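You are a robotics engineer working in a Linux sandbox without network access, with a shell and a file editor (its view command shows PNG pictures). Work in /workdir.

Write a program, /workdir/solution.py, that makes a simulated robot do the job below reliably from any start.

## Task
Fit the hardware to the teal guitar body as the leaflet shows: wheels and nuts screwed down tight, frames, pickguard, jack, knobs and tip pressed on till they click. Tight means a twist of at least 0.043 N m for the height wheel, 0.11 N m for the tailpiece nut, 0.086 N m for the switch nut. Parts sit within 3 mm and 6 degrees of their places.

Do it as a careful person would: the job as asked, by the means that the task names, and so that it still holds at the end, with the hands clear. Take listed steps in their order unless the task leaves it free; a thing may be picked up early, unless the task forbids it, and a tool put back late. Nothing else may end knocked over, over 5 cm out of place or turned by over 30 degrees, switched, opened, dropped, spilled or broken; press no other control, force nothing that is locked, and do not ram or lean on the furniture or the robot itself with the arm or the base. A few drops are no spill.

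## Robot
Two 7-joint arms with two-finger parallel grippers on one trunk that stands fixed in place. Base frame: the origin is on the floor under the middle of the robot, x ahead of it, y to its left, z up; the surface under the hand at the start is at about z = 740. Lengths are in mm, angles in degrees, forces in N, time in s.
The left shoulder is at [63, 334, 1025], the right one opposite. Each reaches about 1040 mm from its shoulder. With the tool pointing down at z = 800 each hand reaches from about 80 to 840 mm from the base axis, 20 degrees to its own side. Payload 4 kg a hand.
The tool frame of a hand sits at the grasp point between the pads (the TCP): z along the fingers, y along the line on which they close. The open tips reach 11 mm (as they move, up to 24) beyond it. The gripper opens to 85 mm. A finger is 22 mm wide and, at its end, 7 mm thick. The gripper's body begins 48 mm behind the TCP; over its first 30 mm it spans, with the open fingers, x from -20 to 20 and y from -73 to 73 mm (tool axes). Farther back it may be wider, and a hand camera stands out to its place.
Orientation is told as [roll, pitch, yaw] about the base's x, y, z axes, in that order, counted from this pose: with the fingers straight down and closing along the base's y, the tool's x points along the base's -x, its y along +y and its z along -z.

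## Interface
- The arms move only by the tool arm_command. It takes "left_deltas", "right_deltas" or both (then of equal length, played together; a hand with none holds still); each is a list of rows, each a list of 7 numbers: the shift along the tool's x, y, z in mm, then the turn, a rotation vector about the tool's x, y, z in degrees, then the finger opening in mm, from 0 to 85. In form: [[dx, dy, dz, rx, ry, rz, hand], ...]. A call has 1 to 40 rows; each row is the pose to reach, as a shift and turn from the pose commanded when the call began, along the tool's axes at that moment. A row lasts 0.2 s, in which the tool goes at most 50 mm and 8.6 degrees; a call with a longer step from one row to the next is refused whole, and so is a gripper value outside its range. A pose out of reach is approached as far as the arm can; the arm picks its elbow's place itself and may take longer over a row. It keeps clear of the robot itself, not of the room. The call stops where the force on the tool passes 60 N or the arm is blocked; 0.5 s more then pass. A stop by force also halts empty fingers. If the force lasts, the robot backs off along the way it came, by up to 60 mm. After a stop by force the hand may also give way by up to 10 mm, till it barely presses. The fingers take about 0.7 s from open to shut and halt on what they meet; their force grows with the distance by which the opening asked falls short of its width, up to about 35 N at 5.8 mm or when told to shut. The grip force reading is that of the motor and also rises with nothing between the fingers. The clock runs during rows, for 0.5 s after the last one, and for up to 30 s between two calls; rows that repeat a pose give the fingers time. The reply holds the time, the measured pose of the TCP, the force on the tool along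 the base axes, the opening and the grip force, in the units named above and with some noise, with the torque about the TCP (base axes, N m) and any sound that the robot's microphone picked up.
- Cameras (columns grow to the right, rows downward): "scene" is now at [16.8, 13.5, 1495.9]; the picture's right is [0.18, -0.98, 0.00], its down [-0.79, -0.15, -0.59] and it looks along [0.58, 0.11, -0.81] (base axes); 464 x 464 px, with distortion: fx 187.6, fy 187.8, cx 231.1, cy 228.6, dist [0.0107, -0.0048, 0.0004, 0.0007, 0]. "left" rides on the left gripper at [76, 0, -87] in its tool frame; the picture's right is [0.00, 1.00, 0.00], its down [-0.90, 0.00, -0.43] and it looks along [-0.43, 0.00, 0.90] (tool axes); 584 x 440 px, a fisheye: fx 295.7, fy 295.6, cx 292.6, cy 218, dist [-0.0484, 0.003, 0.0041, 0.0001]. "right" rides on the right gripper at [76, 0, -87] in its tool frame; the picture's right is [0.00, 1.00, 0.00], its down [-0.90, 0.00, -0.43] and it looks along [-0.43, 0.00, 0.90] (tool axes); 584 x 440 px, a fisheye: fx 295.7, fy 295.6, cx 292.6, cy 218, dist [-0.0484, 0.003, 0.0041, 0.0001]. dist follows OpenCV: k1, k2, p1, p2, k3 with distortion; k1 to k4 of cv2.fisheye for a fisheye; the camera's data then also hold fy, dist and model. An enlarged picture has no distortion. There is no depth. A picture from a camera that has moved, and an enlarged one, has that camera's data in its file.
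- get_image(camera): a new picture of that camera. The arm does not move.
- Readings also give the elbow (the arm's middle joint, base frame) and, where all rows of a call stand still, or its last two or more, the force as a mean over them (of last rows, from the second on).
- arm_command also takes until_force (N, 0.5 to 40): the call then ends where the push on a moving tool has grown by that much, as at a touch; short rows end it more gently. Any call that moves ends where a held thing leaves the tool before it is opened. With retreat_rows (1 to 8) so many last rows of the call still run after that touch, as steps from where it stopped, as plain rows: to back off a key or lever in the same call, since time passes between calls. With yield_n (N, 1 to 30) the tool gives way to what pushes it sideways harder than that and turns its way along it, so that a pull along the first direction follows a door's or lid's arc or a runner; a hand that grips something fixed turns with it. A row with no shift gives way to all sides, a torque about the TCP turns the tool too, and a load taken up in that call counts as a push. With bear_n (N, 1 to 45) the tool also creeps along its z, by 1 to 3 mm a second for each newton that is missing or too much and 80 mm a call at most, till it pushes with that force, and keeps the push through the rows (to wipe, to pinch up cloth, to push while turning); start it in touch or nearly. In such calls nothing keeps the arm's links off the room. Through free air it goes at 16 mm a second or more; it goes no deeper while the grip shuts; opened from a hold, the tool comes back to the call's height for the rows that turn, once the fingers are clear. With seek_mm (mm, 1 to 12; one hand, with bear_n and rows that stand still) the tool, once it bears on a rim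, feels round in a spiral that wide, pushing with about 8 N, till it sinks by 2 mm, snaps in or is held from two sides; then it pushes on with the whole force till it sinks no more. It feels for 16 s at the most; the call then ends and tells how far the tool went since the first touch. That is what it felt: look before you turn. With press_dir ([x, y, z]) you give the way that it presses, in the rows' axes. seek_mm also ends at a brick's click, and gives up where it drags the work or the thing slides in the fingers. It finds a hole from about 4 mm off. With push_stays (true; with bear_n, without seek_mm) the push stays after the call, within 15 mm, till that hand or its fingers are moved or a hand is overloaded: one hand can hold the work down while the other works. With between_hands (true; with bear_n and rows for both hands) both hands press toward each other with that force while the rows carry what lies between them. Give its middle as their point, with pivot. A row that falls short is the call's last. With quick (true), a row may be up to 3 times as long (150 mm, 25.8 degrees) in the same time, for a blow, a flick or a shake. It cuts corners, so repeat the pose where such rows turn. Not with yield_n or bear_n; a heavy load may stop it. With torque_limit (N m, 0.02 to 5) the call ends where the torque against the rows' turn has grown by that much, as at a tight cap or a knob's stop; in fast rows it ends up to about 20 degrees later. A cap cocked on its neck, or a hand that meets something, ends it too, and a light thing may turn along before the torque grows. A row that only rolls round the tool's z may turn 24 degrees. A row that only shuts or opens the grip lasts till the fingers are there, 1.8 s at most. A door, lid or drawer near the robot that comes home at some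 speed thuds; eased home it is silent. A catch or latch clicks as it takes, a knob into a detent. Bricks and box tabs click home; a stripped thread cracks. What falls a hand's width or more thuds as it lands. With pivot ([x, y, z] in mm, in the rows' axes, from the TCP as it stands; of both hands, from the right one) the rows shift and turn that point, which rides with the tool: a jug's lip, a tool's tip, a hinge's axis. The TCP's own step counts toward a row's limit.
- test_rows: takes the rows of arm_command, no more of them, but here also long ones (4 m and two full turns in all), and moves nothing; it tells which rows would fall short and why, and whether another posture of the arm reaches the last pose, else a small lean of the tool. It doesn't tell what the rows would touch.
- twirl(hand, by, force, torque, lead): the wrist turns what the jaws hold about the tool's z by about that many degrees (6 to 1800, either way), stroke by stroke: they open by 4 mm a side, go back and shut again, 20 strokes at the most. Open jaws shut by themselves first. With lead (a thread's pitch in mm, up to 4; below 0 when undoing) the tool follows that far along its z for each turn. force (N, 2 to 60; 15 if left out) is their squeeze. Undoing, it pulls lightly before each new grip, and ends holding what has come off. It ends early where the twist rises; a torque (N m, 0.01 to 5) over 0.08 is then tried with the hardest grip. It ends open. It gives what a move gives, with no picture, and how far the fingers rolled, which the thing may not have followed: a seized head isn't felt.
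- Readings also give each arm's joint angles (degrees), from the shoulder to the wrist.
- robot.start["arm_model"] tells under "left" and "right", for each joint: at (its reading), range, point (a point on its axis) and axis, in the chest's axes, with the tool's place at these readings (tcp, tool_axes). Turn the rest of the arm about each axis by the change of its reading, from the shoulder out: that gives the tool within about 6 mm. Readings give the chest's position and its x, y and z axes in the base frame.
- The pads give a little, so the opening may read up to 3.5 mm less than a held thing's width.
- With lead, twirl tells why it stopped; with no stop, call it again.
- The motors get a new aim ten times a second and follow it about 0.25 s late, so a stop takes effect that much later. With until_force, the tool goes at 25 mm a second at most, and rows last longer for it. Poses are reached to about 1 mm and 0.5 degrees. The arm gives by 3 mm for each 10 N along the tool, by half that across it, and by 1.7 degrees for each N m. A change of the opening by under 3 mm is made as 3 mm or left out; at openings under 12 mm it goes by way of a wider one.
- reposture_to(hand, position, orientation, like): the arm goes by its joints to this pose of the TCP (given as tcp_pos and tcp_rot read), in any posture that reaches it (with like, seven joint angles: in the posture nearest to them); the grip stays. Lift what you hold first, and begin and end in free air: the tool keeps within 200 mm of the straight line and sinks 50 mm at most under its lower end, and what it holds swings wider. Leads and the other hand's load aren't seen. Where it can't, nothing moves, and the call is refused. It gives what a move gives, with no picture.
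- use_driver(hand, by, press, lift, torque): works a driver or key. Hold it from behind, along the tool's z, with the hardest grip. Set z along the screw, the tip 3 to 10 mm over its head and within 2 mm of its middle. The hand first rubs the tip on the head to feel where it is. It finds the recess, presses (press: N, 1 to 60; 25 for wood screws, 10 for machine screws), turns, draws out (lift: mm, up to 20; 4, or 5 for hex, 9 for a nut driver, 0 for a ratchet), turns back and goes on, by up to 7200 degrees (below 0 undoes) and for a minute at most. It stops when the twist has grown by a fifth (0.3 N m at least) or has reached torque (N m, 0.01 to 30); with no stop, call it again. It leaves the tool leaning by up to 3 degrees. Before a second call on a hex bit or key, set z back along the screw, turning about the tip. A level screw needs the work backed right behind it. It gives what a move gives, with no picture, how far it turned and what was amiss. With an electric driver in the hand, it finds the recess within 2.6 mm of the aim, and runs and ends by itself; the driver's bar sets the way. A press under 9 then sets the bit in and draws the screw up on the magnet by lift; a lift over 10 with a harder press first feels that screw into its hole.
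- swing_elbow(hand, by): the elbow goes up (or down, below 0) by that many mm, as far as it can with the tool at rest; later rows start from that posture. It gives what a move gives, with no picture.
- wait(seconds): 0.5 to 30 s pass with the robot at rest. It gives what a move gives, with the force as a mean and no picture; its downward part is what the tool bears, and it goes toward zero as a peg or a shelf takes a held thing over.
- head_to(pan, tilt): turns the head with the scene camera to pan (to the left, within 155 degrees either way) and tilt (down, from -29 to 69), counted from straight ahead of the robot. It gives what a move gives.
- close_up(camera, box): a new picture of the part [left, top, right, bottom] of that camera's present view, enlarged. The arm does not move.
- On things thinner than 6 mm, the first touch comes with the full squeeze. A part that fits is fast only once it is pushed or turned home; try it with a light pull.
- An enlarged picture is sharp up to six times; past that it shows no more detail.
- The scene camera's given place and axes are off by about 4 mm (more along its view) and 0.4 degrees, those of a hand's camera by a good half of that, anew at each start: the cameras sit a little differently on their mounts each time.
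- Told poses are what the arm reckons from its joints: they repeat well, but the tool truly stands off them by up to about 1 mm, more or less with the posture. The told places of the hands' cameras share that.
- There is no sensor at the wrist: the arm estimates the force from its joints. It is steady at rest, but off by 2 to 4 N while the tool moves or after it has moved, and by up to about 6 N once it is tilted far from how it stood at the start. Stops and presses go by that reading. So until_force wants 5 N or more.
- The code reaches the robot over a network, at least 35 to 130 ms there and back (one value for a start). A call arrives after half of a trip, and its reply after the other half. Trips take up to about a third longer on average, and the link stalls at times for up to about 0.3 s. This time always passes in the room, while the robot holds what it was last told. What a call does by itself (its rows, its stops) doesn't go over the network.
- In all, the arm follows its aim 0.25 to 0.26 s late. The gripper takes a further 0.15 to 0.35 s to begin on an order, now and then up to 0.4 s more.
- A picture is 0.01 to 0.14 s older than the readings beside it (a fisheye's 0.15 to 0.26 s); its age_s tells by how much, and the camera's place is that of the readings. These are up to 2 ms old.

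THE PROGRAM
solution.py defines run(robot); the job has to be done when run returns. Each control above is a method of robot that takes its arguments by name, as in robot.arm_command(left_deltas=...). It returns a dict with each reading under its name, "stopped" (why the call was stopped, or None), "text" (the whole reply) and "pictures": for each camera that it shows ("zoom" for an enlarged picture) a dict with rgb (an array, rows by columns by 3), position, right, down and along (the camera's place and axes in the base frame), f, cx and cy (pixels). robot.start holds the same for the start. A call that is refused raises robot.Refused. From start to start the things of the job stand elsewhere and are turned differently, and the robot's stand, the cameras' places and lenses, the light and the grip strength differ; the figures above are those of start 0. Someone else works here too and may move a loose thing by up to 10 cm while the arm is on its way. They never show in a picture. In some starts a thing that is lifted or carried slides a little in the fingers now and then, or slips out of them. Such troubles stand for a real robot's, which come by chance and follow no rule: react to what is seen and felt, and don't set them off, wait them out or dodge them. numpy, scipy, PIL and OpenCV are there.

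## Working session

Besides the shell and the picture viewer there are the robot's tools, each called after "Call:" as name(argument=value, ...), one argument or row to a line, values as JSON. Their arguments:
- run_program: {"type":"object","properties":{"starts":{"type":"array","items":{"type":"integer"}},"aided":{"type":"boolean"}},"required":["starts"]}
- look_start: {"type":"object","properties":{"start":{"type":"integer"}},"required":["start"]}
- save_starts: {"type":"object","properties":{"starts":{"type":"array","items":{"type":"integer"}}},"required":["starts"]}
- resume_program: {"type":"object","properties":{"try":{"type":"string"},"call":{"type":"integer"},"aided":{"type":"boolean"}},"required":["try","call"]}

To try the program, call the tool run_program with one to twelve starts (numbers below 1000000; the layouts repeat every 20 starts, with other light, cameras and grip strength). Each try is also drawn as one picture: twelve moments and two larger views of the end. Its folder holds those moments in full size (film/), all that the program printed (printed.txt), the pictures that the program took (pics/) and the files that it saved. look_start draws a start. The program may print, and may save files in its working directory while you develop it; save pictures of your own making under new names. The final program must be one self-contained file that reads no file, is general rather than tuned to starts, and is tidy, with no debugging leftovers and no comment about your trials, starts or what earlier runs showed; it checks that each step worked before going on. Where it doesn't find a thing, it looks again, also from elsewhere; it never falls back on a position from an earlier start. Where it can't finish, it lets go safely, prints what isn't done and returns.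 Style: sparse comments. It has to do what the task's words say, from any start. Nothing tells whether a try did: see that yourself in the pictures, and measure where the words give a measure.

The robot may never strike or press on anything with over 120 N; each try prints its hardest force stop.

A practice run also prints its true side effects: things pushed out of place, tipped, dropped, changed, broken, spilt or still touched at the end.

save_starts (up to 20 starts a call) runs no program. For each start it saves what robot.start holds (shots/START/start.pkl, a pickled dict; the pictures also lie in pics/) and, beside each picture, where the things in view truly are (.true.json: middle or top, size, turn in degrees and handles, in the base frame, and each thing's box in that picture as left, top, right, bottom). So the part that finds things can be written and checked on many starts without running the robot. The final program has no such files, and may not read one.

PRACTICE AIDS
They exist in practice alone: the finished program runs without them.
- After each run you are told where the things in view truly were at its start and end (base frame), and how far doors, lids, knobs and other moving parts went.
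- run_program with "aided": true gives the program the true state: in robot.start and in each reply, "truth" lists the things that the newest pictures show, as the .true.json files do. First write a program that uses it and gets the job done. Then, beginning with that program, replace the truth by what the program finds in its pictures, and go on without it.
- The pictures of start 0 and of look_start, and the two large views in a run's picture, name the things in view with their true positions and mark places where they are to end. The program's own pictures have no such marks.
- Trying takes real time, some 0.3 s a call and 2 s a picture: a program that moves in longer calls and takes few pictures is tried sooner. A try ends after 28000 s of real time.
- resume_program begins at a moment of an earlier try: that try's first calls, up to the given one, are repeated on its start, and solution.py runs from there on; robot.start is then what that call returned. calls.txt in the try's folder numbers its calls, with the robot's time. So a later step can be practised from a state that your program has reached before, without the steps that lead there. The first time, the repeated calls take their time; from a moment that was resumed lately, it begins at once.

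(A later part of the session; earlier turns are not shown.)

```bash
cd /workdir; cat dev/p3_arm.py dev/p4_bench.py
```

```text
# ---------------------------------------------------------------- the arms

class Setback(Exception):
    """A step did not go as planned."""


def attitude(yaw, lean=(0, 0)):
    """A hand's axes, its fingers leaning from the vertical toward the level vector lean (degrees)."""
    return turn([lean[1], -lean[0], 0]) @ turn([0, 0, yaw])


def lean_of(frame):
    vector = turn_of(frame[:3, :3] @ turn([0, 0, -yaw_of(frame)]))
    return np.array([-vector[1], vector[0]])


def between(start, goal, step=40.0, angle=7.0):
    shift, spin = goal[:3, 3] - start[:3, 3], turn_of(inverse(start) @ goal)
    count = int(max(norm(shift) / step, norm(spin) / angle)) + 1
    return [pose(start[:3, 3] + shift * k / count, axes=start[:3, :3] @ turn(spin * k / count))
            for k in range(1, count + 1)]


def hand_boxes(shut, wide):
    """The room that a hand needs as it shuts: spans along x and |y|, and the lowest z."""
    tip, inner, outer = -tip_depth(shut), shut / 2, wide / 2
    return [(-11, 11, inner, outer + 7, tip), (-8, 8, inner, outer + 15, tip + 6), (-20, 20, 0, outer + 32, tip + 36),
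            (-20, 20, 0, 73, 36), (-48, 48, 0, 48, 56), (-105, 0, 0, 28, 60)]


def clearance(frame, boxes, points):
    x, y, z = carry(inverse(frame), points).T
    return min(np.max([x0 - x, x - x1, y0 - abs(y), abs(y) - y1, z0 - z], 0).min(initial=99)
               for x0, x1, y0, y1, z0 in boxes)


def lowest(frame, boxes):
    return min(carry(frame, at_height(grid((x0, x1), (-y1, y1)), z0))[:, 2].min() for x0, x1, _, y1, z0 in boxes)


def around(points, place, radius):
    return points[norm(points[:, :2] - place[:2]) < radius]


class Arm:
    UPPER_ARM, FOREARM, WRIST = 421.0, 314.0, 310.0

    def __init__(self, robot, side):
        self.robot, self.side, self.sign = robot, side, 1 if side == "left" else -1
        joints = robot.start["arm_model"][side]["point"]
        self.shoulder = np.add(robot.start["chest position"], [*joints[0][:2], joints[1][2]])
        self.home = pose(self.shoulder + [200, self.sign * 350, 0], self.sign * -30)
        self.opening, self.heard, self.settled = 85.0, [], True
        self.load, self.span = None, 0.0  # the held part, placed in the hand's frame, and its width
        self.note(robot.start)
        self.track()
        self.lens = robot.start["pictures"][side]
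        self.mount = inverse(self.frame) @ told_camera(self.lens)

    def note(self, reply):
        read = {key[len(self.side) + 1:]: value for key, value in reply.items() if key.startswith(self.side + "_")}
        self.frame = pose(read["tcp_pos"], axes=Rotation.from_euler("xyz", read["tcp_rot"], degrees=True).as_matrix())
        self.width, self.roll = read["gripper_width"], read["joint angles"][6]
        self.force, self.moment = np.array(read["wrist_force"]), np.array(read["moment"])
        for line in reply["text"].splitlines():
            if line.startswith("heard"):
                self.heard += re.findall("snap|click|pop|crack|thud", line)
        return reply

    def track(self, goal=None):
        """Estimates the commanded pose, from which rows count and about which the hand scatters."""
        if goal is not None and goal is self.aim:
            return
        miss = None if goal is None else inverse(goal) @ self.frame
        if miss is None or norm(miss[:3, 3]) > 3 or norm(turn_of(miss)) > 1.2:
            self.aim, self.doubt = self.frame, np.ones(2)
        else:
            self.doubt += [self.doubt[1] * (norm(goal[:3, 3] - self.aim[:3, 3]) / 115) ** 2 + 0.02, 0.02]
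            self.doubt /= self.doubt + 1
            self.aim = goal @ pose(self.doubt[0] * miss[:3, 3], axes=turn(self.doubt[1] * turn_of(miss)))

    def send(self, frames, opening=None, touching=False, **options):
        openings = np.broadcast_to(self.opening if opening is None else np.clip(opening, 0, 85), len(frames))
        steps = [inverse(self.aim) @ frame for frame in frames]
        rows = np.array([[*FLIP @ step[:3, 3], *FLIP @ turn_of(step), gap] for step, gap in zip(steps, openings)])
        reply = self.note(self.robot.arm_command(**{self.side + "_deltas": rows.tolist()}, **options))
        self.opening, self.settled = openings[-1], False
        if touching or norm(self.force) > 6:
            self.aim = frames[-1]
        self.track(None if reply["stopped"] else frames[-1])
        return reply["stopped"]

    def follow(self, frames, opening=None):
        while frames:
            turned = np.cumsum([norm(turn_of(inverse(a) @ b)) for a, b in zip([self.aim] + frames, frames)])
            count = min(37, np.searchsorted(turned, 160))
            stopped = self.send(between(self.aim, frames[0], 48, 8.4)[:-1] + frames[:count], opening)
            if stopped or norm(self.frame[:3, 3] - frames[count - 1][:3, 3]) > 12:
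                raise Setback(f"the {self.side} arm fell short: {stopped or 'out of reach'}")
            frames = frames[count:]

    def move(self, goal, opening=None, step=40.0):
        self.follow(between(self.aim, goal, step) + [goal], opening)

    def feel(self, goal, force, step):
        """Moves toward the goal till it touches something; tells whether it did."""
        frames = between(self.aim, goal, step)
        return any(self.send(frames[n:n + 40], until_force=force) for n in range(0, len(frames), 40))

    def fingers(self, opening):
        self.send([self.aim] * 2, opening)

    def settle(self):
        if not self.settled:
            self.note(self.robot.wait(seconds=0.5))
            self.settled = True

    def twist(self, place):
        """The torque about the upright through a place, which reads steadily only at rest."""
        self.settle()
        return (self.moment + np.cross(self.frame[:3, 3] - place, self.force) / 1000)[2]

    def boxes(self, opening):
        boxes = hand_boxes(0, max(opening, self.width))
        if self.load:
            skin = self.load.skin()
            boxes.append((skin[:, 0].min(), skin[:, 0].max(), 0, abs(skin[:, 1]).max(), skin[:, 2].min()))
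        return boxes

    def polar(self, frame):
        """Bearing and distance from the shoulder, height, the wrist's roll (0 to 360) and the lean."""
        out = frame[:2, 3] - self.shoulder[:2]
        bearing = np.degrees(np.arctan2(out[1], out[0]))
        return np.array([bearing, norm(out), frame[2, 3], (yaw_of(frame) - bearing) % 360, *lean_of(frame)])

    def outward(self, place):
        return unit(np.asarray(place[:2]) - self.shoulder[:2])

    def strain(self, frame):
        return abs(self.polar(frame)[3] - 180)

    def effort(self, frame):
        return (self.strain(frame) / 100) ** 3 + abs(self.polar(frame)[3] - self.polar(self.aim)[3]) / 120

    def stretch(self, frame):
        return norm(carry(frame, [0, 0, self.WRIST]) - self.shoulder)

    def reaches(self, frame):
        wrist = carry(frame, [0, 0, self.WRIST]) - self.shoulder
        stretch = norm(wrist)
        if not 265 < stretch < 722 or self.strain(frame) > 150:
            return False
        slope = np.arcsin(wrist[2] / stretch) - np.arccos(
            (stretch ** 2 + self.FOREARM ** 2 - self.UPPER_ARM ** 2) / (2 * stretch * self.FOREARM))
        return np.r_[np.cos(slope) * unit(wrist[:2]), np.sin(slope)] @ frame[:3, 2] < np.sin(np.radians(24))

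    def route(self, start, goal, step):
        """An arc round the shoulder, on which the wrist does not roll through its stop."""
        first, last = self.polar(start), self.polar(goal)
        by_joint = 180 - self.sign * self.roll
        if self.strain(start) > 150:
            first[3] = by_joint + wrap(first[3] - by_joint)
        change = last - first
        length = norm([np.radians(change[0]) * max(first[1], last[1]), change[1], change[2]])
        count = int(max(length / step, np.hypot(change[0] + change[3], norm(change[4:])) / 7.8)) + 1
        return [pose([*(self.shoulder[:2] + distance * heading(bearing)), z], axes=attitude(bearing + roll, lean))
                for bearing, distance, z, roll, *lean in np.linspace(first, last, count + 1)[1:]]

    def picture(self, points=None):
        self.settle()
        if points is None:
            return self.robot.get_image(camera=self.side)["pictures"][self.side]
        return enlarge(self.robot, self.side, self.lens, self.frame @ self.mount, points)

    def look(self, middle, half, grain, zoom=True, blockers=()):
        picture = self.picture(patch(middle, half) if zoom else None)
        return Plan(picture, self.frame @ self.mount, middle, half, grain,
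                    [(gripper_shape(self.width), self.frame), *blockers])

    def calibrate(self):
        """Finds how the camera sits on the hand from where it sees the open fingers."""
        fingers, sights = gripper_shape(85.3), []
        for y in (-52, 52):
            middle = np.array([10.0, y, -10])
            picture = self.picture(carry(self.frame, patch(middle, (30, 26))))
            sights.append((Plan(picture, self.mount, middle, 36, 0.12), fingers))
        guesses = [plan.scan(fingers, [pose([0, 0, z]) for z in (-4, 0, 4)], 12, 0.5)[0][1] for plan, _ in sights]
        found, support = max((fit(sights, guess, [5, 5, 5, 0.15, 0.15, 0.15], (2.5, 1.5, 1, 0.6, 0.4, 0.3, 0.3),
                                  prior=pose()) for guess in guesses + [pose()]), key=lambda result: result[1])
        if support > 0.6:
            self.mount = inverse(found) @ self.mount
        return support > 0.6



# ---------------------------------------------------------------- the bench

class Part:
    def __init__(self, kind, frame):
        self.kind, self.frame, self.paleness = kind, frame, 0.0

    def middle(self):
        return carry(self.frame, [0, 0, self.kind.height / 2])

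    def skin(self):
        return carry(self.frame, self.kind.skin)

    def tone(self, plan):
        """Its lightness against the surroundings, its redness and its yellowness."""
        points = carry(self.frame, 0.8 * at_height(circle(self.kind.width / 2), self.kind.height))
        light, red, yellow = np.median(plan.sample(plan.tone, plan.cell(points)[None])[0], 0)
        return light - np.percentile(plan.tone[[0, -1], :, 0], 70), red, yellow

    def covers(self, point):
        return depth_in(self.kind.hull, carry(inverse(self.frame), point)) > -5


class Bench:
    """What has been seen so far, and the room that it leaves."""

    def __init__(self):
        self.table, self.body, self.leaflet = TABLE, None, None
        self.loose, self.stands, self.ground = [], [], []
        self.fitted = []  # placed in the body's frame

    def shape(self):
        shape = body_shape()
        for part in self.fitted:
            shape.join(part.kind.shape, part.frame)
        return shape

    def depth(self, outline, place):
        return depth_in(outline, carry(inverse(self.body), [*place[:2], self.body[2, 3]]))

    def floor(self, place):
        return self.table + (BODY_HEIGHT if self.depth(OUTLINE, place) > 0 else 3 * (self.depth(MAT, place) > 0))

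    def add(self, part):
        self.loose.append(part)
        self.ground.append(part.skin())
        if part.kind.stand and part.frame[2, 3] > self.floor(part.middle()) + 6:
            self.stands.append(part.skin() * [1, 1, 0] + [0, 0, part.frame[2, 3] + 4])

    def taken(self, point):
        parts = self.loose + [Part(part.kind, self.body @ part.frame) for part in self.fitted]
        return (any(part.covers(point) for part in parts)
                or depth_in(LEAFLET_BASE, carry(inverse(self.leaflet), point)) > -12)

    def obstacles(self, without=None):
        if self.body is None:
            return np.zeros((0, 3))
        on_body = np.vstack([BODY_SKIN, *(part.skin() for part in self.fitted)])
        stands = [stand for stand in self.stands if not (without and without.covers(stand.mean(0)))]
        return np.vstack([carry(self.body, on_body), carry(self.leaflet, LEAFLET_SKIN), *stands,
                          *(part.skin() for part in self.loose if part is not without)])

    def free_spots(self, radius):
        """Level places with room for a part, within the stretch of table that is known to bear things."""
        known = np.vstack([carry(self.body, at_height(MAT, 0)), *self.ground])[:, :2]
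        known = cv2.convexHull(np.float32(known))[:, 0]
        obstacles = self.obstacles()
        for place in grid(*map(np.arange, known.min(0), known.max(0), (12, 12))):
            floor = self.floor(place)
            steps = [OUTLINE, *HOLLOWS] if floor > self.table + 10 else [MAT]
            if (depth_in(known, place) > radius and min(abs(self.depth(step, place)) for step in steps) > radius + 8
                    and not any(self.depth(hollow, place) > 0 for hollow in HOLLOWS)
                    and not (around(obstacles, place, radius + 15)[:, 2] > floor + 1.5).any()):
                yield np.array([*place, floor])

    def way(self, arm, goal, opening):
        """Frames that lead a hand to the goal, clear of everything; a part is carried low."""
        boxes, obstacles = arm.boxes(opening), self.obstacles()
        margin, step = (14, 30) if arm.load else (25, 45)
        ends = (arm.aim, goal)
        options = []
        for pull in (None, 0, 70, 140):
            stops = list(ends)
            if pull is not None:
                distance = max(330, min(arm.polar(end)[1] for end in ends) - pull)
                stops[1:1] = [pose([*arm.outward(end[:3, 3]) * (distance - arm.polar(end)[1]), 0]) @ end for end in ends]
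            level = [arm.aim] + [frame for a, b in zip(stops, stops[1:]) for frame in arm.route(a, b, step)]
            heights = []
            for frame in level:
                nearby = around(obstacles, frame[:3, 3], 260)
                lift = self.table + 30 - lowest(frame, boxes)
                frame = raised(frame, lift if arm.load else max(lift, 0))
                gap = min(margin, *(norm(frame[:2, 3] - end[:2, 3]) / 6 for end in ends))
                while clearance(raised(frame, gap - margin), boxes, nearby) < gap:
                    frame = raised(frame, 6)
                heights.append(frame[2, 3])
            heights = np.array([max(heights[max(0, n - 1):n + 2]) for n in range(len(level))])
            heights = np.minimum(np.maximum.accumulate(heights), np.maximum.accumulate(heights[::-1])[::-1])
            frames = [arm.aim]
            for frame in [raised(frame, z - frame[2, 3]) for frame, z in zip(level, heights)] + [goal]:
                frames += between(frames[-1], frame, step + 3, 8.2)
            if all(arm.stretch(frame) < max(728, arm.stretch(arm.aim) + 1) for frame in frames):
                options.append((len(frames) + heights.max() / 10, frames[1:]))
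                if heights.max() < max(self.table + 150, arm.aim[2, 3] + 1, goal[2, 3] + 1):
                    break
        if not options:
            raise Setback(f"the {arm.side} arm has no free way")
        return min(options, key=lambda option: option[0])[1]

    def vantage(self, arm, middle, height):
        """The (cost, hand frame) from which the arm's camera looks down on a place best."""
        options, obstacles = [(np.inf, None)], around(self.obstacles(), middle, 500)
        for lean in (0, 8, 16, 24, 32, -8, -16):
            for yaw in range(0, 360, 15):
                axes = attitude(yaw_of(self.body) + yaw, arm.outward(middle) * lean)
                sight = axes @ unit(np.array([0.2, 0, -1]))
                hand = pose(middle + sight * height / sight[2] - axes @ arm.mount[:3, 3], axes=axes)
                if arm.reaches(hand) and clearance(hand, arm.boxes(85), obstacles) > 35:
                    turning = abs(arm.polar(hand)[3] - arm.polar(arm.frame)[3])
                    slant = np.degrees(np.arccos(-sight[2]))
                    options.append((slant + 0.3 * abs(wrap(yaw, 180)) + 0.3 * abs(lean) + 0.03 * turning, hand))
        return min(options, key=lambda option: option[0])

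    def settings(self, arm, load, width, spot, step):
        """The turns of a spot at which the arm can set its load down there, the easiest first."""
        obstacles = around(self.obstacles(), spot[:3, 3], 200)
        obstacles = obstacles[obstacles[:, 2] > self.floor(spot[:3, 3]) + 1.5]
        boxes, options = hand_boxes(width, width + 7), []
        for yaw in range(0, 360, step):
            turned = spot @ pose(yaw=yaw + (0 if load.kind.period else yaw_of(load.frame)))
            hand = turned @ inverse(load.frame)
            if arm.reaches(hand) and arm.reaches(raised(hand, 65)):
                room = clearance(hand, boxes, obstacles)
                if room > 0.5:
                    options.append((arm.effort(hand) + max(0, 5 - room), turned))
        return [turned for _, turned in sorted(options, key=lambda option: option[0])]

    def seatings(self, arm, load, width, site):
        return self.settings(arm, load, width, self.body @ site.frame(site.caught), site.kind.period or 15)

    def marks(self, site):
        """The edges on the body that a site's part has to meet."""
        hull = carry(site.frame(0), at_height(site.kind.hull, 0))[:, :2]
        return self.shape().only(lambda point: depth_in(hull, point) > -3)

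    def peek(self, arm, hand, site):
        """A frame near the given one, from which neither the load nor the fingers hide the site."""
        marks = carry(self.body, self.marks(site).points)
        screen = gripper_shape(arm.width).join(arm.load.kind.shape, arm.load.frame)
        options, obstacles = [], around(self.obstacles(), hand[:3, 3], 260)
        for shift in grid((0, 15, 30, 50), (0, -25, 25, -50, 50)):
            frame = pose(turn([0, 0, yaw_of(hand)]) @ [*shift, 0]) @ hand
            if not shift.any() or arm.reaches(frame) and clearance(frame, arm.boxes(0), obstacles) > 6:
                points = carry(inverse(frame), marks)
                seen = ~screen.hides(points, arm.mount[:3, 3]) & (project(arm.lens, arm.mount, points)[:, 1] > 5)
                options.append((seen.mean() - norm(shift) / 200, frame))
        return max(options, key=lambda option: option[0])[1]

    def grasp(self, arm, part, site):
        """The (cost, hand frame in the part's frame, width) by which the arm best takes a part for a site."""
        floor = self.floor(part.middle())
        obstacles = around(self.obstacles(part), part.middle(), 260)
        obstacles = obstacles[obstacles[:, 2] > floor + 1.5]
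        best = (np.inf, None, 0)
        for cost, hold, width in part.kind.grasps():
            hand = part.frame @ hold
            if cost >= best[0]:
                break
            if not (arm.reaches(hand) and arm.reaches(raised(hand, 80))):
                continue
            boxes = hand_boxes(width, width + GAPE)
            room = min(clearance(hand, boxes, obstacles), lowest(hand, boxes[2:]) - floor)
            cost += arm.effort(hand) + 3 * max(0, 5 - room)
            if room > 1 and cost < best[0]:
                cost += 0 if self.seatings(arm, Part(part.kind, inverse(hold)), width, site) else DETOUR
                best = min(best, (cost, hold, width), key=lambda option: option[0])
        return best
```

```bash
cd /workdir; cat dev/p5_job.py; cat dev/rec.py dev/hook.py dev/mk.sh dev/cl.sh dev/ed.py
```

```text
# ---------------------------------------------------------------- looking

def best_of(results):
    return max(results, key=lambda result: result[0])


def swung(frame, angles):
    return [frame @ pose(yaw=angle) for angle in angles]


class Looker:
    """Moves the hands about the bench and finds out what is where."""

    def __init__(self, robot):
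        self.robot, self.bench = robot, Bench()
        self.arms = [Arm(robot, "right"), Arm(robot, "left")]

    def travel(self, arm, goal, opening=None):
        for other in self.arms:
            if other is not arm and goal is not arm.home:
                self.park(other)
        frames = self.bench.way(arm, goal, opening or 0)
        arm.follow(frames + [goal], opening)

    def park(self, arm):
        if norm(arm.frame[:3, 3] - arm.home[:3, 3]) > 30:
            self.travel(arm, arm.home)

    def overlook(self, middle, height, arms=None):
        options = [(*self.bench.vantage(arm, middle, height), arm) for arm in arms or self.arms]
        _, hand, arm = min(options, key=lambda option: option[0] + norm(option[2].frame[:3, 3] - middle) / 30)
        if hand is not None:
            self.travel(arm, hand, None if arm.load else 85)
            return arm

    def head_plan(self, middle, half, grain):
        lens = self.robot.get_image(camera="scene")["pictures"]["scene"]
        picture = enlarge(self.robot, "scene", lens, told_camera(lens), patch(middle, half))
        return Plan(picture, told_camera(picture), middle, half, grain)

    def find_body(self):
        for pan, tilt in ((0, 54), (25, 50), (-25, 50)):
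            self.robot.head_to(pan=pan, tilt=tilt)
            plan = self.head_plan(np.array([*540 * heading(pan + 6), self.bench.table + BODY_HEIGHT]), (330, 430), 1.25)
            teal = np.float32((plan.tone[..., 1] < -0.25) & plan.valid)[::4, ::4] - 0.25
            guesses = []
            for yaw in range(0, 360, 5):
                stamp = np.zeros((105, 105), np.float32)
                cv2.fillPoly(stamp, [np.int32(carry(pose(yaw=yaw), at_height(OUTLINE, 0))[:, 1::-1] / 5 + 52.5)], 1)
                cover = cv2.filter2D(teal, -1, stamp, borderType=cv2.BORDER_CONSTANT) / stamp.sum()
                guesses.append((cover.max(), pose(plan.spot(4 * np.argwhere(cover == cover.max())[0]), yaw)))
            cover, guess = best_of(guesses)
            shape = self.bench.shape().rim(OUTLINE, -1.5)
            score, guess = plan.scan(shape, swung(guess, range(-10, 11)), 30, 2.5)[0]
            if cover > 0.35 and score > 0.3:
                self.bench.body = fit([(plan, shape)], guess, [5, 5, 0, 0, 0, 3], (4, 2, 2))[0]
                return
        raise Setback("the guitar body was not found")

    def find_leaflet(self):
        behind = raised(self.bench.body, -BODY_HEIGHT) @ pose([250, 0, 0])
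        plan = self.head_plan(carry(behind, [50, 0, 130]), (330, 400), 1.5)
        shape = leaflet_shape()
        frames = [behind @ pose([*shift, 0], yaw) for shift in grid((-60, -20, 20, 60), range(-120, 121, 40))
                  for yaw in range(-21, 22, 2)]
        guess = plan.scan(shape, frames, 24, 4.5)[0][1]
        self.bench.leaflet = fit([(plan, shape)], guess, [9, 9, 0, 0, 0, 3], (6, 4, 3, 2))[0]

    def overlook_body(self, arm):
        bench, shape = self.bench, self.bench.shape().rim(OUTLINE, -1.5)
        if self.overlook(bench.body[:3, 3], 270, [arm]):
            plan = arm.look(bench.body[:3, 3], 330, 0.9, zoom=False)
            score, guess = plan.scan(shape, swung(bench.body, range(-30, 31)), 105, 2.7)[0]
            if score > 0.35:
                bench.body = fit([(plan, shape)], guess, [5, 5, 0, 0, 0, 3], (3, 2, 1.5, 1.5))[0]
                return
        raise Setback("the guitar body was lost from sight")

    def sight_site(self, arm, site):
        """Measures the body afresh; gives its frame as told by the site's own edges, or None if it has moved."""
        bench, shape, at = self.bench, self.bench.shape(), np.array([*site.at, 0])
        level = pose([*carry(bench.body, at)[:2], bench.table + BODY_HEIGHT], yaw_of(bench.body))
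        blockers = [(arm.load.kind.shape, arm.frame @ arm.load.frame)] if arm.load else []
        plan = arm.look(level[:3, 3] + 5 * UP, 90, 0.2, blockers=blockers)
        score, guess = plan.scan(shape, [frame @ pose(-at) for frame in swung(level, (0, -1, 1))], 6, 0.6)[0]
        if score > 0.45:
            bench.body = fit([(plan, shape)], guess, [3, 3, 0.3, 0.05, 0.05, 0.5], about=at)[0]
            slack = [1, 1, 0, 0, 0, 0.5 * bool(site.kind.period)]
            return fit([(plan, bench.marks(site))], bench.body, slack, (1, 0.6, 0.4, 0.3), about=at)[0]

    def examine(self, arm, guess, reach=8):
        """Takes a close look at a supposed part; gives the part that lies there, or None."""
        kind, middle = guess.kind, guess.middle()
        rivals = [other for other in KINDS if other is kind or not (other.period or kind.period)]
        radius = max(other.radius for other in rivals)
        distance = norm(carry(arm.frame, arm.mount[:3, 3]) - middle)
        plan = arm.look(middle, radius + reach + 6, max(kind.grain, distance / 1800))
        found = [(0, None)]
        for rival in rivals:
            frames = swung(guess.frame, np.arange(-3, 3.1) * 60 / radius) if kind.period else [guess.frame]
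            if rival is not kind:
                spot = plan.spot(plan.cell(middle), self.bench.floor(middle) + rival.stand + rival.height / 2)
                frames = [pose(spot - UP * rival.height / 2)]
            score, frame = plan.scan(rival.shape, frames, reach, 0.5 + radius / 150)[0]
            if score > rival.match and rival.tint(*Part(rival, frame).tone(plan)):
                found.append((score, Part(rival, frame)))
        part = best_of(found)[1]
        if part:
            part.frame = fit([(plan, part.kind.shape)], part.frame, [3, 3, 0.1, 0, 0, 3 * bool(kind.period)])[0]
            part.paleness = np.dot(part.tone(plan), [1, 0, 3])
        return part

    def missing(self):
        seen = [part.kind for part in self.bench.loose + self.bench.fitted + [arm.load for arm in self.arms] if part]
        return [kind for kind in KINDS if seen.count(kind) < sum(site.kind is kind for site in STEPS)]

    def scout(self, arm, middle, half, least):
        """Looks a stretch of the bench over for the parts that are still missing."""
        bench = self.bench
        plan = arm.look(middle, np.add(half, 90), 0.8, zoom=False)
        plan.blockers = []
        tiles = middle[:2] + grid(*(np.arange(50 - size, size, 100) for size in half))
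        tiles = [tile for tile in tiles if bench.depth(OUTLINE, tile) < 40]
        for kind in sorted(self.missing(), key=lambda kind: -kind.radius):
            yaws = np.arange(0, kind.period or 1, 220 / kind.radius)
            hints = [hint for tile in tiles
                     for hint in plan.scan(kind.outline, swung(pose([*tile, bench.table + kind.stand]), yaws), 50, 1.6)]
            hints = [(score, Part(kind, frame)) for score, frame in hints
                     if score > least and bench.depth(OUTLINE, frame[:3, 3]) < 0]
            refuted = []
            for _, hint in sorted(hints, key=lambda hint: -hint[0]):
                if kind not in self.missing() or len(refuted) > 1:
                    break
                if not bench.taken(hint.middle()) and not any(other.covers(hint.middle()) for other in refuted):
                    part = self.examine(arm, hint)
                    if part and not bench.taken(part.middle()):
                        bench.add(part)
                    else:
                        refuted.append(hint)

    def sweep(self, shift, least):
        for x, y in ((-85, -400), (215, -400), (215, 0), (-85, 0), (-85, 400), (215, 400)):
            middle = carry(self.bench.body, [x + shift[0], y + shift[1], -BODY_HEIGHT])
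            arm = self.missing() and self.overlook(middle, 380)
            if arm:
                self.scout(arm, middle, (150, 200), least)

    def survey(self):
        bench = self.bench
        for arm in self.arms[::-1]:
            self.park(arm)
        self.find_body()
        self.find_leaflet()
        for arm in self.arms[::-1]:
            for x, y in ((0, 330), (-60, 260), (0, 100), (80, 380)):
                if self.overlook(carry(bench.body, [x, y * arm.sign, 0]), 280, [arm]) and arm.calibrate():
                    break
        self.overlook_body(self.arms[0])
        self.sweep((0, 0), 0.5)
        self.sweep((40, 30), 0.33)


# ---------------------------------------------------------------- the job

class Fitter(Looker):
    def choose(self, site):
        """The arm and the loose part that suit a site best."""
        for shift in (None, (0, 0), (-40, -50), (50, 60)):
            if shift:
                self.sweep(shift, 0.33)
            parts = [part for part in self.bench.loose if part.kind is site.kind]
            if site.kind is PICKUP:  # the cream one comes first
                parts = [] if PICKUP in self.missing() else [max(parts, key=lambda part: part.paleness)]
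            options = [(self.bench.grasp(arm, part, site)[0] + norm(arm.frame[:3, 3] - part.middle()) / 150, arm, part)
                       for part in parts for arm in self.arms]
            if options:
                cost, arm, part = min(options, key=lambda option: option[0])
                if cost == np.inf:
                    raise Setback(f"no hand can get at the {site.kind.name}")
                return arm, part
        raise Setback(f"the {site.kind.name} was not found")

    def seek(self, place):
        middle = np.array([*place[:2], self.bench.table])
        arm = self.overlook(middle, 330)
        if arm:
            self.scout(arm, middle, (150, 150), 0.33)

    def pick(self, arm, part, site):
        bench, kind = self.bench, part.kind
        _, hold, width = bench.grasp(arm, part, site)
        self.travel(arm, part.frame @ hold @ pose([0, 0, 75]), width + GAPE)
        found = self.examine(arm, part)
        if not found or found.kind is not kind or norm(found.middle() - part.middle()) > 6:
            bench.loose.remove(part)
            if found and not bench.taken(found.middle()):
                bench.add(found)
            if kind in self.missing():
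                self.seek(part.middle())
            raise Setback(f"the {kind.name} was not where it had been seen")
        part.frame = found.frame
        hand = part.frame @ hold
        arm.move(hand @ pose([0, 0, max(kind.height - kind.grip, 12) + 12]), step=25)
        if arm.feel(hand, 9, 4) and arm.frame[2, 3] > hand[2, 3] + 2:
            raise Setback(f"the fingers met something beside the {kind.name}")
        arm.fingers(0)
        if abs(arm.width - width) > 4:
            arm.fingers(width + GAPE)
            raise Setback(f"the fingers did not close on the {kind.name}")
        bench.loose.remove(part)
        held = inverse(arm.frame) @ part.frame
        held[1, 3] = inverse(hold)[1, 3]
        arm.load, arm.span = Part(kind, held), width
        arm.move(raised(arm.aim, 12), step=12)

    def sight_load(self, arm):
        """Measures how the part sits in the fingers, where it may have slid or swung."""
        kind, hand = arm.load.kind, arm.frame
        shape, middle = Shape().join(kind.shape, arm.load.frame), arm.load.middle()
        plan = arm.look(carry(hand, middle), kind.radius + 14, kind.grain)
        pads, hand = np.array([0, 0, 3 - tip_depth(arm.span)]), arm.frame
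        pitches = np.arange(-8, 9) * (3 if kind.period else 5)
        slides = [hand @ pose(pads + z * UP, axes=turn([0, pitch, 0])) @ pose(-pads)
                  for z in np.arange(-9, 5, 1.5) for pitch in pitches]
        steady, slid = (plan.scan(shape, frames, reach, 0.5)[0] for frames, reach in (([hand], 1.5), (slides, 6)))
        if slid[0] > steady[0] + 0.05:
            frame = fit([(plan, shape)], slid[1], [3, 1, 3, 0.3, 5, 1], about=middle)[0]
        else:
            frame = fit([(plan, shape)], steady[1], [2, 1, 0.2, 0.3, 0.5, 1], about=middle)[0]
        arm.load.frame = inverse(hand) @ frame @ arm.load.frame

    def release(self, arm):
        arm.fingers(arm.span + 7)
        part, arm.load = Part(arm.load.kind, arm.frame @ arm.load.frame), None
        return part

    def upright_arm(self, site, preferred):
        """An arm that reaches a site with its fingers straight down."""
        place = carry(self.bench.body, [*site.at, 0])[:2]
        return min(self.arms, key=lambda arm: max(norm(place - arm.shoulder[:2]), 695) - (arm is preferred))

    def set_down(self, arm, site):
        """Leaves the load where a hand can take it the way that its site needs."""
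        bench, kind = self.bench, arm.load.kind
        goal = carry(bench.body, [*site.at, 0])
        taker = self.upright_arm(site, arm)
        spots = sorted(bench.free_spots(kind.radius), key=lambda spot: norm(spot - goal) / 4 + sum(
            max(0, abs(norm(spot[:2] - other.shoulder[:2]) - 500) - 150) for other in (arm, taker)))
        for spot in spots[:40]:
            for frame in bench.settings(arm, arm.load, arm.span, pose(spot), 15)[:4]:
                if bench.grasp(taker, Part(kind, frame), site)[0] < 10:
                    self.travel(arm, raised(frame, 30) @ inverse(arm.load.frame))
                    self.sight_load(arm)
                    arm.move(raised(frame, 8) @ inverse(arm.load.frame), step=15)
                    arm.feel(raised(frame, -4) @ inverse(arm.load.frame), 6, 1.2)
                    self.release(arm)
                    bench.add(Part(kind, frame))
                    return arm.move(arm.aim @ pose([0, 0, 40]), step=20)
        raise Setback(f"there is no room to set the {kind.name} down")

    def insert(self, arm, site):
        """Slides the load into its place and lets go; gives its frame on the body."""
        bench = self.bench
        for nudge in [(0, 0), (0, 0), *0.9 * heading([180, 0, 90, 270]), *1.6 * heading([135, 315, 225, 45])]:
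            spot = inverse(bench.body) @ bench.seatings(arm, arm.load, arm.span, site)[0]

            def hand(body, height):
                return body @ pose([*nudge, height - site.caught]) @ spot @ inverse(arm.load.frame)

            self.travel(arm, bench.peek(arm, hand(bench.body, max(site.entry + 20, 38)), site))
            body = self.sight_site(arm, site)
            if body is None:
                self.overlook_body(arm)
                raise Setback("the body was not where it had been seen")
            arm.move(hand(body, max(site.entry + 20, 38)), step=25)
            self.sight_load(arm)
            arm.move(hand(body, site.entry + 4), step=15)
            arm.heard.clear()
            arm.feel(hand(body, site.caught - 5), 7, 1.4)
            height = (inverse(body) @ arm.frame @ arm.load.frame)[2, 3]
            if height < site.caught + min(2.5, (site.entry - site.caught) / 2):
                self.release(arm)
                return raised(spot, site.seat - site.caught)
            arm.move(raised(arm.aim, site.entry + 10 - height), step=10)
        raise Setback(f"the {site.kind.name} did not slide into its place")

    def press(self, arm, site):
        """Presses a part home from above with the fingertips."""
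        kind = site.kind
        opening = kind.thumbs
        yaw = yaw_of(inverse(self.bench.body) @ arm.aim)
        yaw = site.yaw + 180 * round((yaw - site.yaw) / 180) if kind.period else yaw
        over = self.bench.body @ pose([*site.at, site.caught + kind.height + 5 + tip_depth(opening)], yaw)
        arm.move(raised(arm.aim, over[2, 3] + 3 - arm.aim[2, 3]), step=12)
        arm.move(over, opening)
        for force in (30, 40):
            arm.feel(raised(over, -38), force, 1.5)
            arm.move(over, step=10)
            if arm.heard[-1:] in (["snap"], ["click"]):
                return
        raise Setback(f"the {kind.name} did not click")

    def screw(self, arm, site):
        """Turns a wheel or nut down stroke by stroke, till it resists with more than the twist asked."""
        kind, body = site.kind, self.bench.body
        axis = body @ pose([*site.at, site.seat + kind.grip + 0.3 + tip_depth(kind.width)])
        if kind is NUT:  # the tailpiece's bar leaves room only for short strokes with the fingers' edges
            middle = min(swung(axis @ pose([7.5 * np.sign(site.at[0]), 0, 0]), (0, 180)), key=arm.strain)
            angles = np.linspace(33, -33, 4)
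        else:
            middle = min(swung(axis, range(0, 360, 15)), key=arm.strain)
            angles = np.linspace(105, -105, 10)
        stroke = [axis @ pose(yaw=angle) @ inverse(axis) @ middle for angle in angles]
        wide, shut = kind.width + 7, kind.width - site.squeeze
        above = raised(stroke[0], 24)
        clear = raised(arm.aim, above[2, 3] - arm.aim[2, 3])
        arm.follow(between(arm.aim, clear, 12) + arm.route(clear, above, 12) + [above], wide)
        if arm.feel(stroke[0], 9, 4):
            raise Setback(f"the fingers met something beside the {kind.name}")

        def wind(frames, openings):
            if arm.send(frames, openings, touching=True, quick=True):
                arm.fingers(wide)
                raise Setback(f"the hand met something while turning the {kind.name}")

        cycle, grips = stroke + stroke[::-1], [shut] * len(stroke) + [wide] * len(stroke)
        strokes = int(((site.caught - site.seat) / site.pitch + 0.3) * 360 / np.ptp(angles))
        twists = [0]
        for _ in range(12):
            while strokes > 0:
                count = min(strokes, 40 // len(cycle))
                wind(cycle * count, grips * count)
                strokes -= count
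            test = [axis @ pose(yaw=angles[0] - angle) @ inverse(axis) @ middle for angle in range(0, 41, 8)]
            wind(test + test[-1:], 0)
            gripped = arm.twist(axis[:3, 3])
            arm.fingers(wide)
            twists.append(gripped - arm.twist(axis[:3, 3]))
            if min(twists[-2:]) > max(1.1 * site.twist, 0.07):
                return
            wind(test[::-1], wide)
            strokes = 0 if twists[-1] > 0.07 else int(220 / np.ptp(angles))
        raise Setback(f"the {kind.name} did not get tight")

    def inspect(self, arm, site, spot):
        """Checks that a part sits in its place, and notes it as fitted."""
        bench, kind = self.bench, site.kind
        arm.move(raised(arm.aim, bench.body[2, 3] + 85 - arm.aim[2, 3]), max(arm.opening, kind.width + 7), step=20)
        for _ in range(2):
            part = Part(kind, bench.body @ spot)
            plan = arm.look(part.middle(), kind.radius + 14, kind.grain,
                            blockers=[(bench.shape().block(MAT, -40, 0), bench.body)])
            if plan.scan(kind.shape, [part.frame], 1.5, 0.5 + kind.radius / 150)[0][0] > 0.5:
                return bench.fitted.append(Part(kind, spot))
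            self.sight_site(arm, site)
        raise Setback(f"the {kind.name} is not seen in its place")

    def fit_part(self, site):
        while True:
            arm = next((arm for arm in self.arms if arm.load), None)
            if not arm:
                arm, part = self.choose(site)
                self.pick(arm, part, site)
            if self.bench.seatings(arm, arm.load, arm.span, site):
                break
            self.set_down(arm, site)
        spot = self.insert(arm, site)
        if (site.clicks or site.pitch) and self.upright_arm(site, arm) is not arm:
            arm = self.upright_arm(site, arm)
            self.travel(arm, min(swung(self.bench.body @ site.frame(85), (0, 180)), key=arm.effort), 40)
            self.sight_site(arm, site)
        if site.clicks:
            self.press(arm, site)
        if site.pitch:
            self.screw(arm, site)
        self.inspect(arm, site, spot)

    def recover(self):
        for arm in self.arms:
            if arm.load and arm.width < arm.span - 4:
                arm.load = None
            if arm.frame[2, 3] < self.bench.table + 130:
                arm.move(raised(arm.aim, 40), step=15)

    def complete(self, site):
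        for _ in range(4):
            try:
                return self.fit_part(site)
            except Setback as setback:
                trouble = setback
                self.recover()
        raise trouble

    def work(self):
        if self.bench.body is None:
            self.survey()
        for site in STEPS[len(self.bench.fitted):]:
            self.complete(site)
        for arm in self.arms:
            self.park(arm)


def run(robot):
    Fitter(robot).work()
import pickle, time, os
np.set_printoptions(suppress=True,linewidth=200,precision=2)
LOG=open('log.txt','w',buffering=1)
def log(*a): print(*a,file=LOG)
TRUTH={}; NEW=[]
class Spy:
    def __init__(s,robot): s._r=robot; s.start=robot.start; s.Refused=robot.Refused; s.n=0; s._see(robot.start)
    def _see(s,r):
        if r.get('truth'):
            NEW[:]=r['truth']
            for t in r['truth']:
                if 'centre' in t: TRUTH[t['name'],tuple(t['centre'])]=(s.n,t)
    def __getattr__(s,name):
        def call(**kw):
            s.n+=1
            r=getattr(s._r,name)(**kw); s._see(r)
            k=kw.get('hand') or ('left' if 'left_deltas' in kw else 'right' if 'right_deltas' in kw else getattr(s,'__dict__').get('k','left')); s.k=k
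            if k+'_tcp_pos' in r:
                extra=[l.split('; the commanded')[0].replace('the force on the tool changed by as much as was asked','TOUCH') for l in r['text'].split('\n') if not l.startswith(('t:','left_','right_','chest','head')) and 'joints allow' not in l]
                opts={a:(f'{len(b)}r w{b[-1][6]:.0f}' if a.endswith('deltas') else b) for a,b in kw.items() if a!='hand'}
                log(f"  #{s.n} {r['t']} {k[0]}",name if name!='arm_command' else '',*[f'{b}' if a.endswith('deltas') else f'{a}={b}' for a,b in opts.items()],'>',*r[k+'_tcp_pos'],'|',*r[k+'_tcp_rot'],'F',*r[k+'_wrist_force'],'Mz',r[k+'_moment'][2],'w',r[k+'_gripper_width'],r[k+'_grip_force'],'q7',r[k+'_joint angles'][6],'ez',round(r[k+'_elbow'][2]),*extra)
            return r
        return call
def pack(p):
    return {**p,'rgb':cv2.imencode('.png',p['rgb'])[1]}
exec(open('/workdir/dev/dbg.py').read())
import traceback, copyreg
IMS=[]; LOOKS=[]; CUR={}; DEPTH=[0]
SH={id(k.shape):k.name for k in KINDS[::-1]}
def rel(f): return f'{f[:3,3]} {turn_of(f)}'
def flush_look():
    if CUR.get('plan') is not None:
        txt=f"{CUR['n']} {CUR['tag']} "+' '.join(f'{n[:3]}{n[-2:]}:{s:.2f}' for n,s in sorted(CUR['scores'],key=lambda x:-x[1])[:2])
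        IMS.append(draw(CUR['plan'],CUR['items'][-1:] if CUR['tag']!='scout' else [(p.kind.shape,p.frame) for p in JOB.bench.loose],300,txt)); k=(len(IMS)-1)//24
        sheet(IMS[k*24:],6,f'sheet{k}.jpg')
        if CUR['tag']!='scout': log('  LOOK',txt,*CUR['notes'])
        LOOKS.append({a:b for a,b in CUR.items() if a not in('plan','items')}); pickle.dump(LOOKS,open('looks.pkl','wb'))
    CUR.clear()
_init=Plan.__init__
def init(self,picture,camera,middle,half,grain,blockers=()):
    flush_look(); _init(self,picture,camera,middle,half,grain,blockers)
    tag=[f.name for f in traceback.extract_stack() if f.name not in('look','init','head_plan','w')][-1]
    arm=min(JOB.arms,key=lambda a:norm(a.frame[:3,3]-camera[:3,3]))
    CUR.update(plan=self,n=JOB.robot.n,tag=tag,scores=[],items=[],notes=[],pic={**picture,'rgb':cv2.imencode('.jpg',picture['rgb'],[1,97])[1]},args=(camera,middle,half,grain),hand=arm.frame,width=arm.width,body=JOB.bench.body,fits=[],load=arm.load and (arm.load.kind.name,arm.load.frame),fitted=[(p.kind.name,p.frame) for p in JOB.bench.fitted])
Plan.__init__=init
_scan=Plan.scan
def scan(self,shape,frames,*a,**k):
    r=_scan(self,shape,frames,*a,**k)
    if CUR.get('plan') is self and CUR['tag']!='scout':
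        if r[0][0]>=max([s for _,s in CUR['scores']],default=0): CUR['items'].append((shape,r[0][1]))
        CUR['scores'].append((SH.get(id(shape),'other'),r[0][0]))
    return r
Plan.scan=scan
_fit=fit
def fit(sights,frame,*a,**k):
    r=_fit(sights,frame,*a,**k)
    if CUR.get('plan') is sights[-1][0]:
        CUR['items'].append((sights[-1][1],r[0])); CUR['fits'].append((SH.get(id(sights[-1][1]),'other'),r[0])); CUR['notes']=[f'fit {r[1]:.2f}',rel(r[0])]
        pl=sights[-1][0]; kk=[k for k in KINDS if k.shape is sights[-1][1]]
        if kk and CUR['tag']=='examine':
            t=np.array(Part(kk[0],r[0]).tone(pl)); CUR['notes'].append(f'tone {t}')
    return r
fit.__name__='fit'
def show(x):
    if isinstance(x,Arm): return x.side
    if isinstance(x,Site): return f'{x.kind.name}@{tuple(map(float,x.at))}'
    if isinstance(x,Part): return f'{x.kind.name}{x.frame[:3,3].round(1)}'
    if isinstance(x,np.ndarray) and x.shape==(4,4): return rel(x)
    if isinstance(x,tuple): return ' '.join(map(show,x))
    return str(x)
def trace(cls,name):
    if not hasattr(cls,name): return
    f=getattr(cls,name)
    def w(self,*a,**k):
        if name=='complete': save(self)
        if name not in QUIET: flush_look(); log('>',name,*map(show,a),f'[{time.time()-T0:.0f}s]')
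        try: r=f(self,*a,**k)
        except Exception as e:
            flush_look()
            if not getattr(e,'told',0): log('!!',name,repr(e)); e.told=1
            raise
        flush_look()
        if name=='sight_load' and a[0].load: log('  HELD',rel(a[0].load.frame))
        if name=='examine': log('  EXAM',show(a[1]),'->',show(r))
        if name=='sight_site' and r is not None: log('  LOCAL',rel(inverse(self.bench.body@a[1].frame(0))@r@a[1].frame(0)))
        if name=='release': log('  FOOT',rel(inverse(self.bench.body)@r.frame))
        if name=='inspect':
            B=self.bench.body; log('  TRUTH',[(t['name'],carry(inverse(B),t['centre']).round(1).tolist(),[round(z-787,1) for z in t['foot_top_z']],t['tilt'],t['yaw']) for t in NEW if t['name'] in NAMES and norm(carry(inverse(B),t['centre'])[:2]-a[1].at)<12])
        return r
    setattr(cls,name,w)
_tw=Arm.twist
def twist(self,p):
    r=_tw(self,p)
    if self.opening>0: log('  TWIST',round(self.last-r,3))
    self.last=r; return r
Arm.twist=twist
QUIET=('examine','sight_load','sight_site','release','inspect')
for n in 'complete survey sweep scout seek pick set_down insert press screw recover rescue turn_over refind'.split()+list(QUIET): trace(Fitter,n)
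class Pk(pickle.Pickler):
    def persistent_id(s,o):
        if isinstance(o,Kind): return ('kind',o.name)
        if isinstance(o,Part): return ('part',o.kind.name,o.frame.tolist())
class Upk(pickle.Unpickler):
    def persistent_load(s,p):
        k=[k for k in KINDS if k.name==p[1]][0]
        return k if p[0]=='kind' else Part(k,np.array(p[2]))
def save(job):
    Pk(open(f'state{job.robot.n}.pkl','wb')).dump((job.bench.__dict__,[{k:v for k,v in a.__dict__.items() if k!='robot'} for a in job.arms]))
def restore(job,fn):
    b,arms=Upk(open(fn,'rb')).load(); job.bench=Bench(); job.bench.__dict__.update(b); job.arms=[]
    for d in arms: a=Arm.__new__(Arm); a.__dict__.update(d); a.robot=job.robot; job.arms.append(a)
def run(robot):
    global JOB,T0
    T0=time.time(); robot=Spy(robot)
    try:
        if robot.start['t']>0:
            JOB=Fitter.__new__(Fitter); JOB.robot=robot; restore(JOB,STATE); robot.n=int(STATE.split('state')[-1][:-4])
        else: JOB=Fitter(robot)
        MAIN(JOB); log('END OK')
    except Exception: log(traceback.format_exc()); print('FAILED')
    flush_look(); save(JOB); log('real',time.time()-T0,'fitted',len(JOB.bench.fitted),'missing',[k.name for k in JOB.missing()])
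def MAIN(job): job.work()
#!/bin/sh
# mk.sh [extra python line ...] : dev build
cd /workdir/dev; cat p1_vision.py p2_models.py p3_arm.py p4_bench.py p5_job.py rec.py hook.py > ../solution.py
for l in "$@"; do printf '%s\n' "$l" >> ../solution.py; done
(cd /tmp && python3 /workdir/solution.py)
#!/bin/sh
# cl.sh run from to : raw calls
awk -v a=$2 -v b=$3 '/^  #/{n=substr($1,2)+0; if(n>=a&&n<=b)print}' /workdir/runs/$1/log.txt | sed 's/  */ /g;s/stopped in row/row/;s/(left hand): //;s/(right hand): //;s/until_force/uf/;s/quick=True/Q/' | cut -c1-${4:-150}
def sub(fn,*pairs):
    s=open('/workdir/dev/'+fn).read()
    for a,b in zip(pairs[::2],pairs[1::2]):
        assert s.count(a)==1,(s.count(a),a)
        s=s.replace(a,b)
    open('/workdir/dev/'+fn,'w').write(s)
def cut(fn,a,b,new):
    s=open('/workdir/dev/'+fn).read(); i=s.index(a); j=s.index(b,i+1) if b else len(s)
    open('/workdir/dev/'+fn,'w').write(s[:i]+new+s[j:])
```

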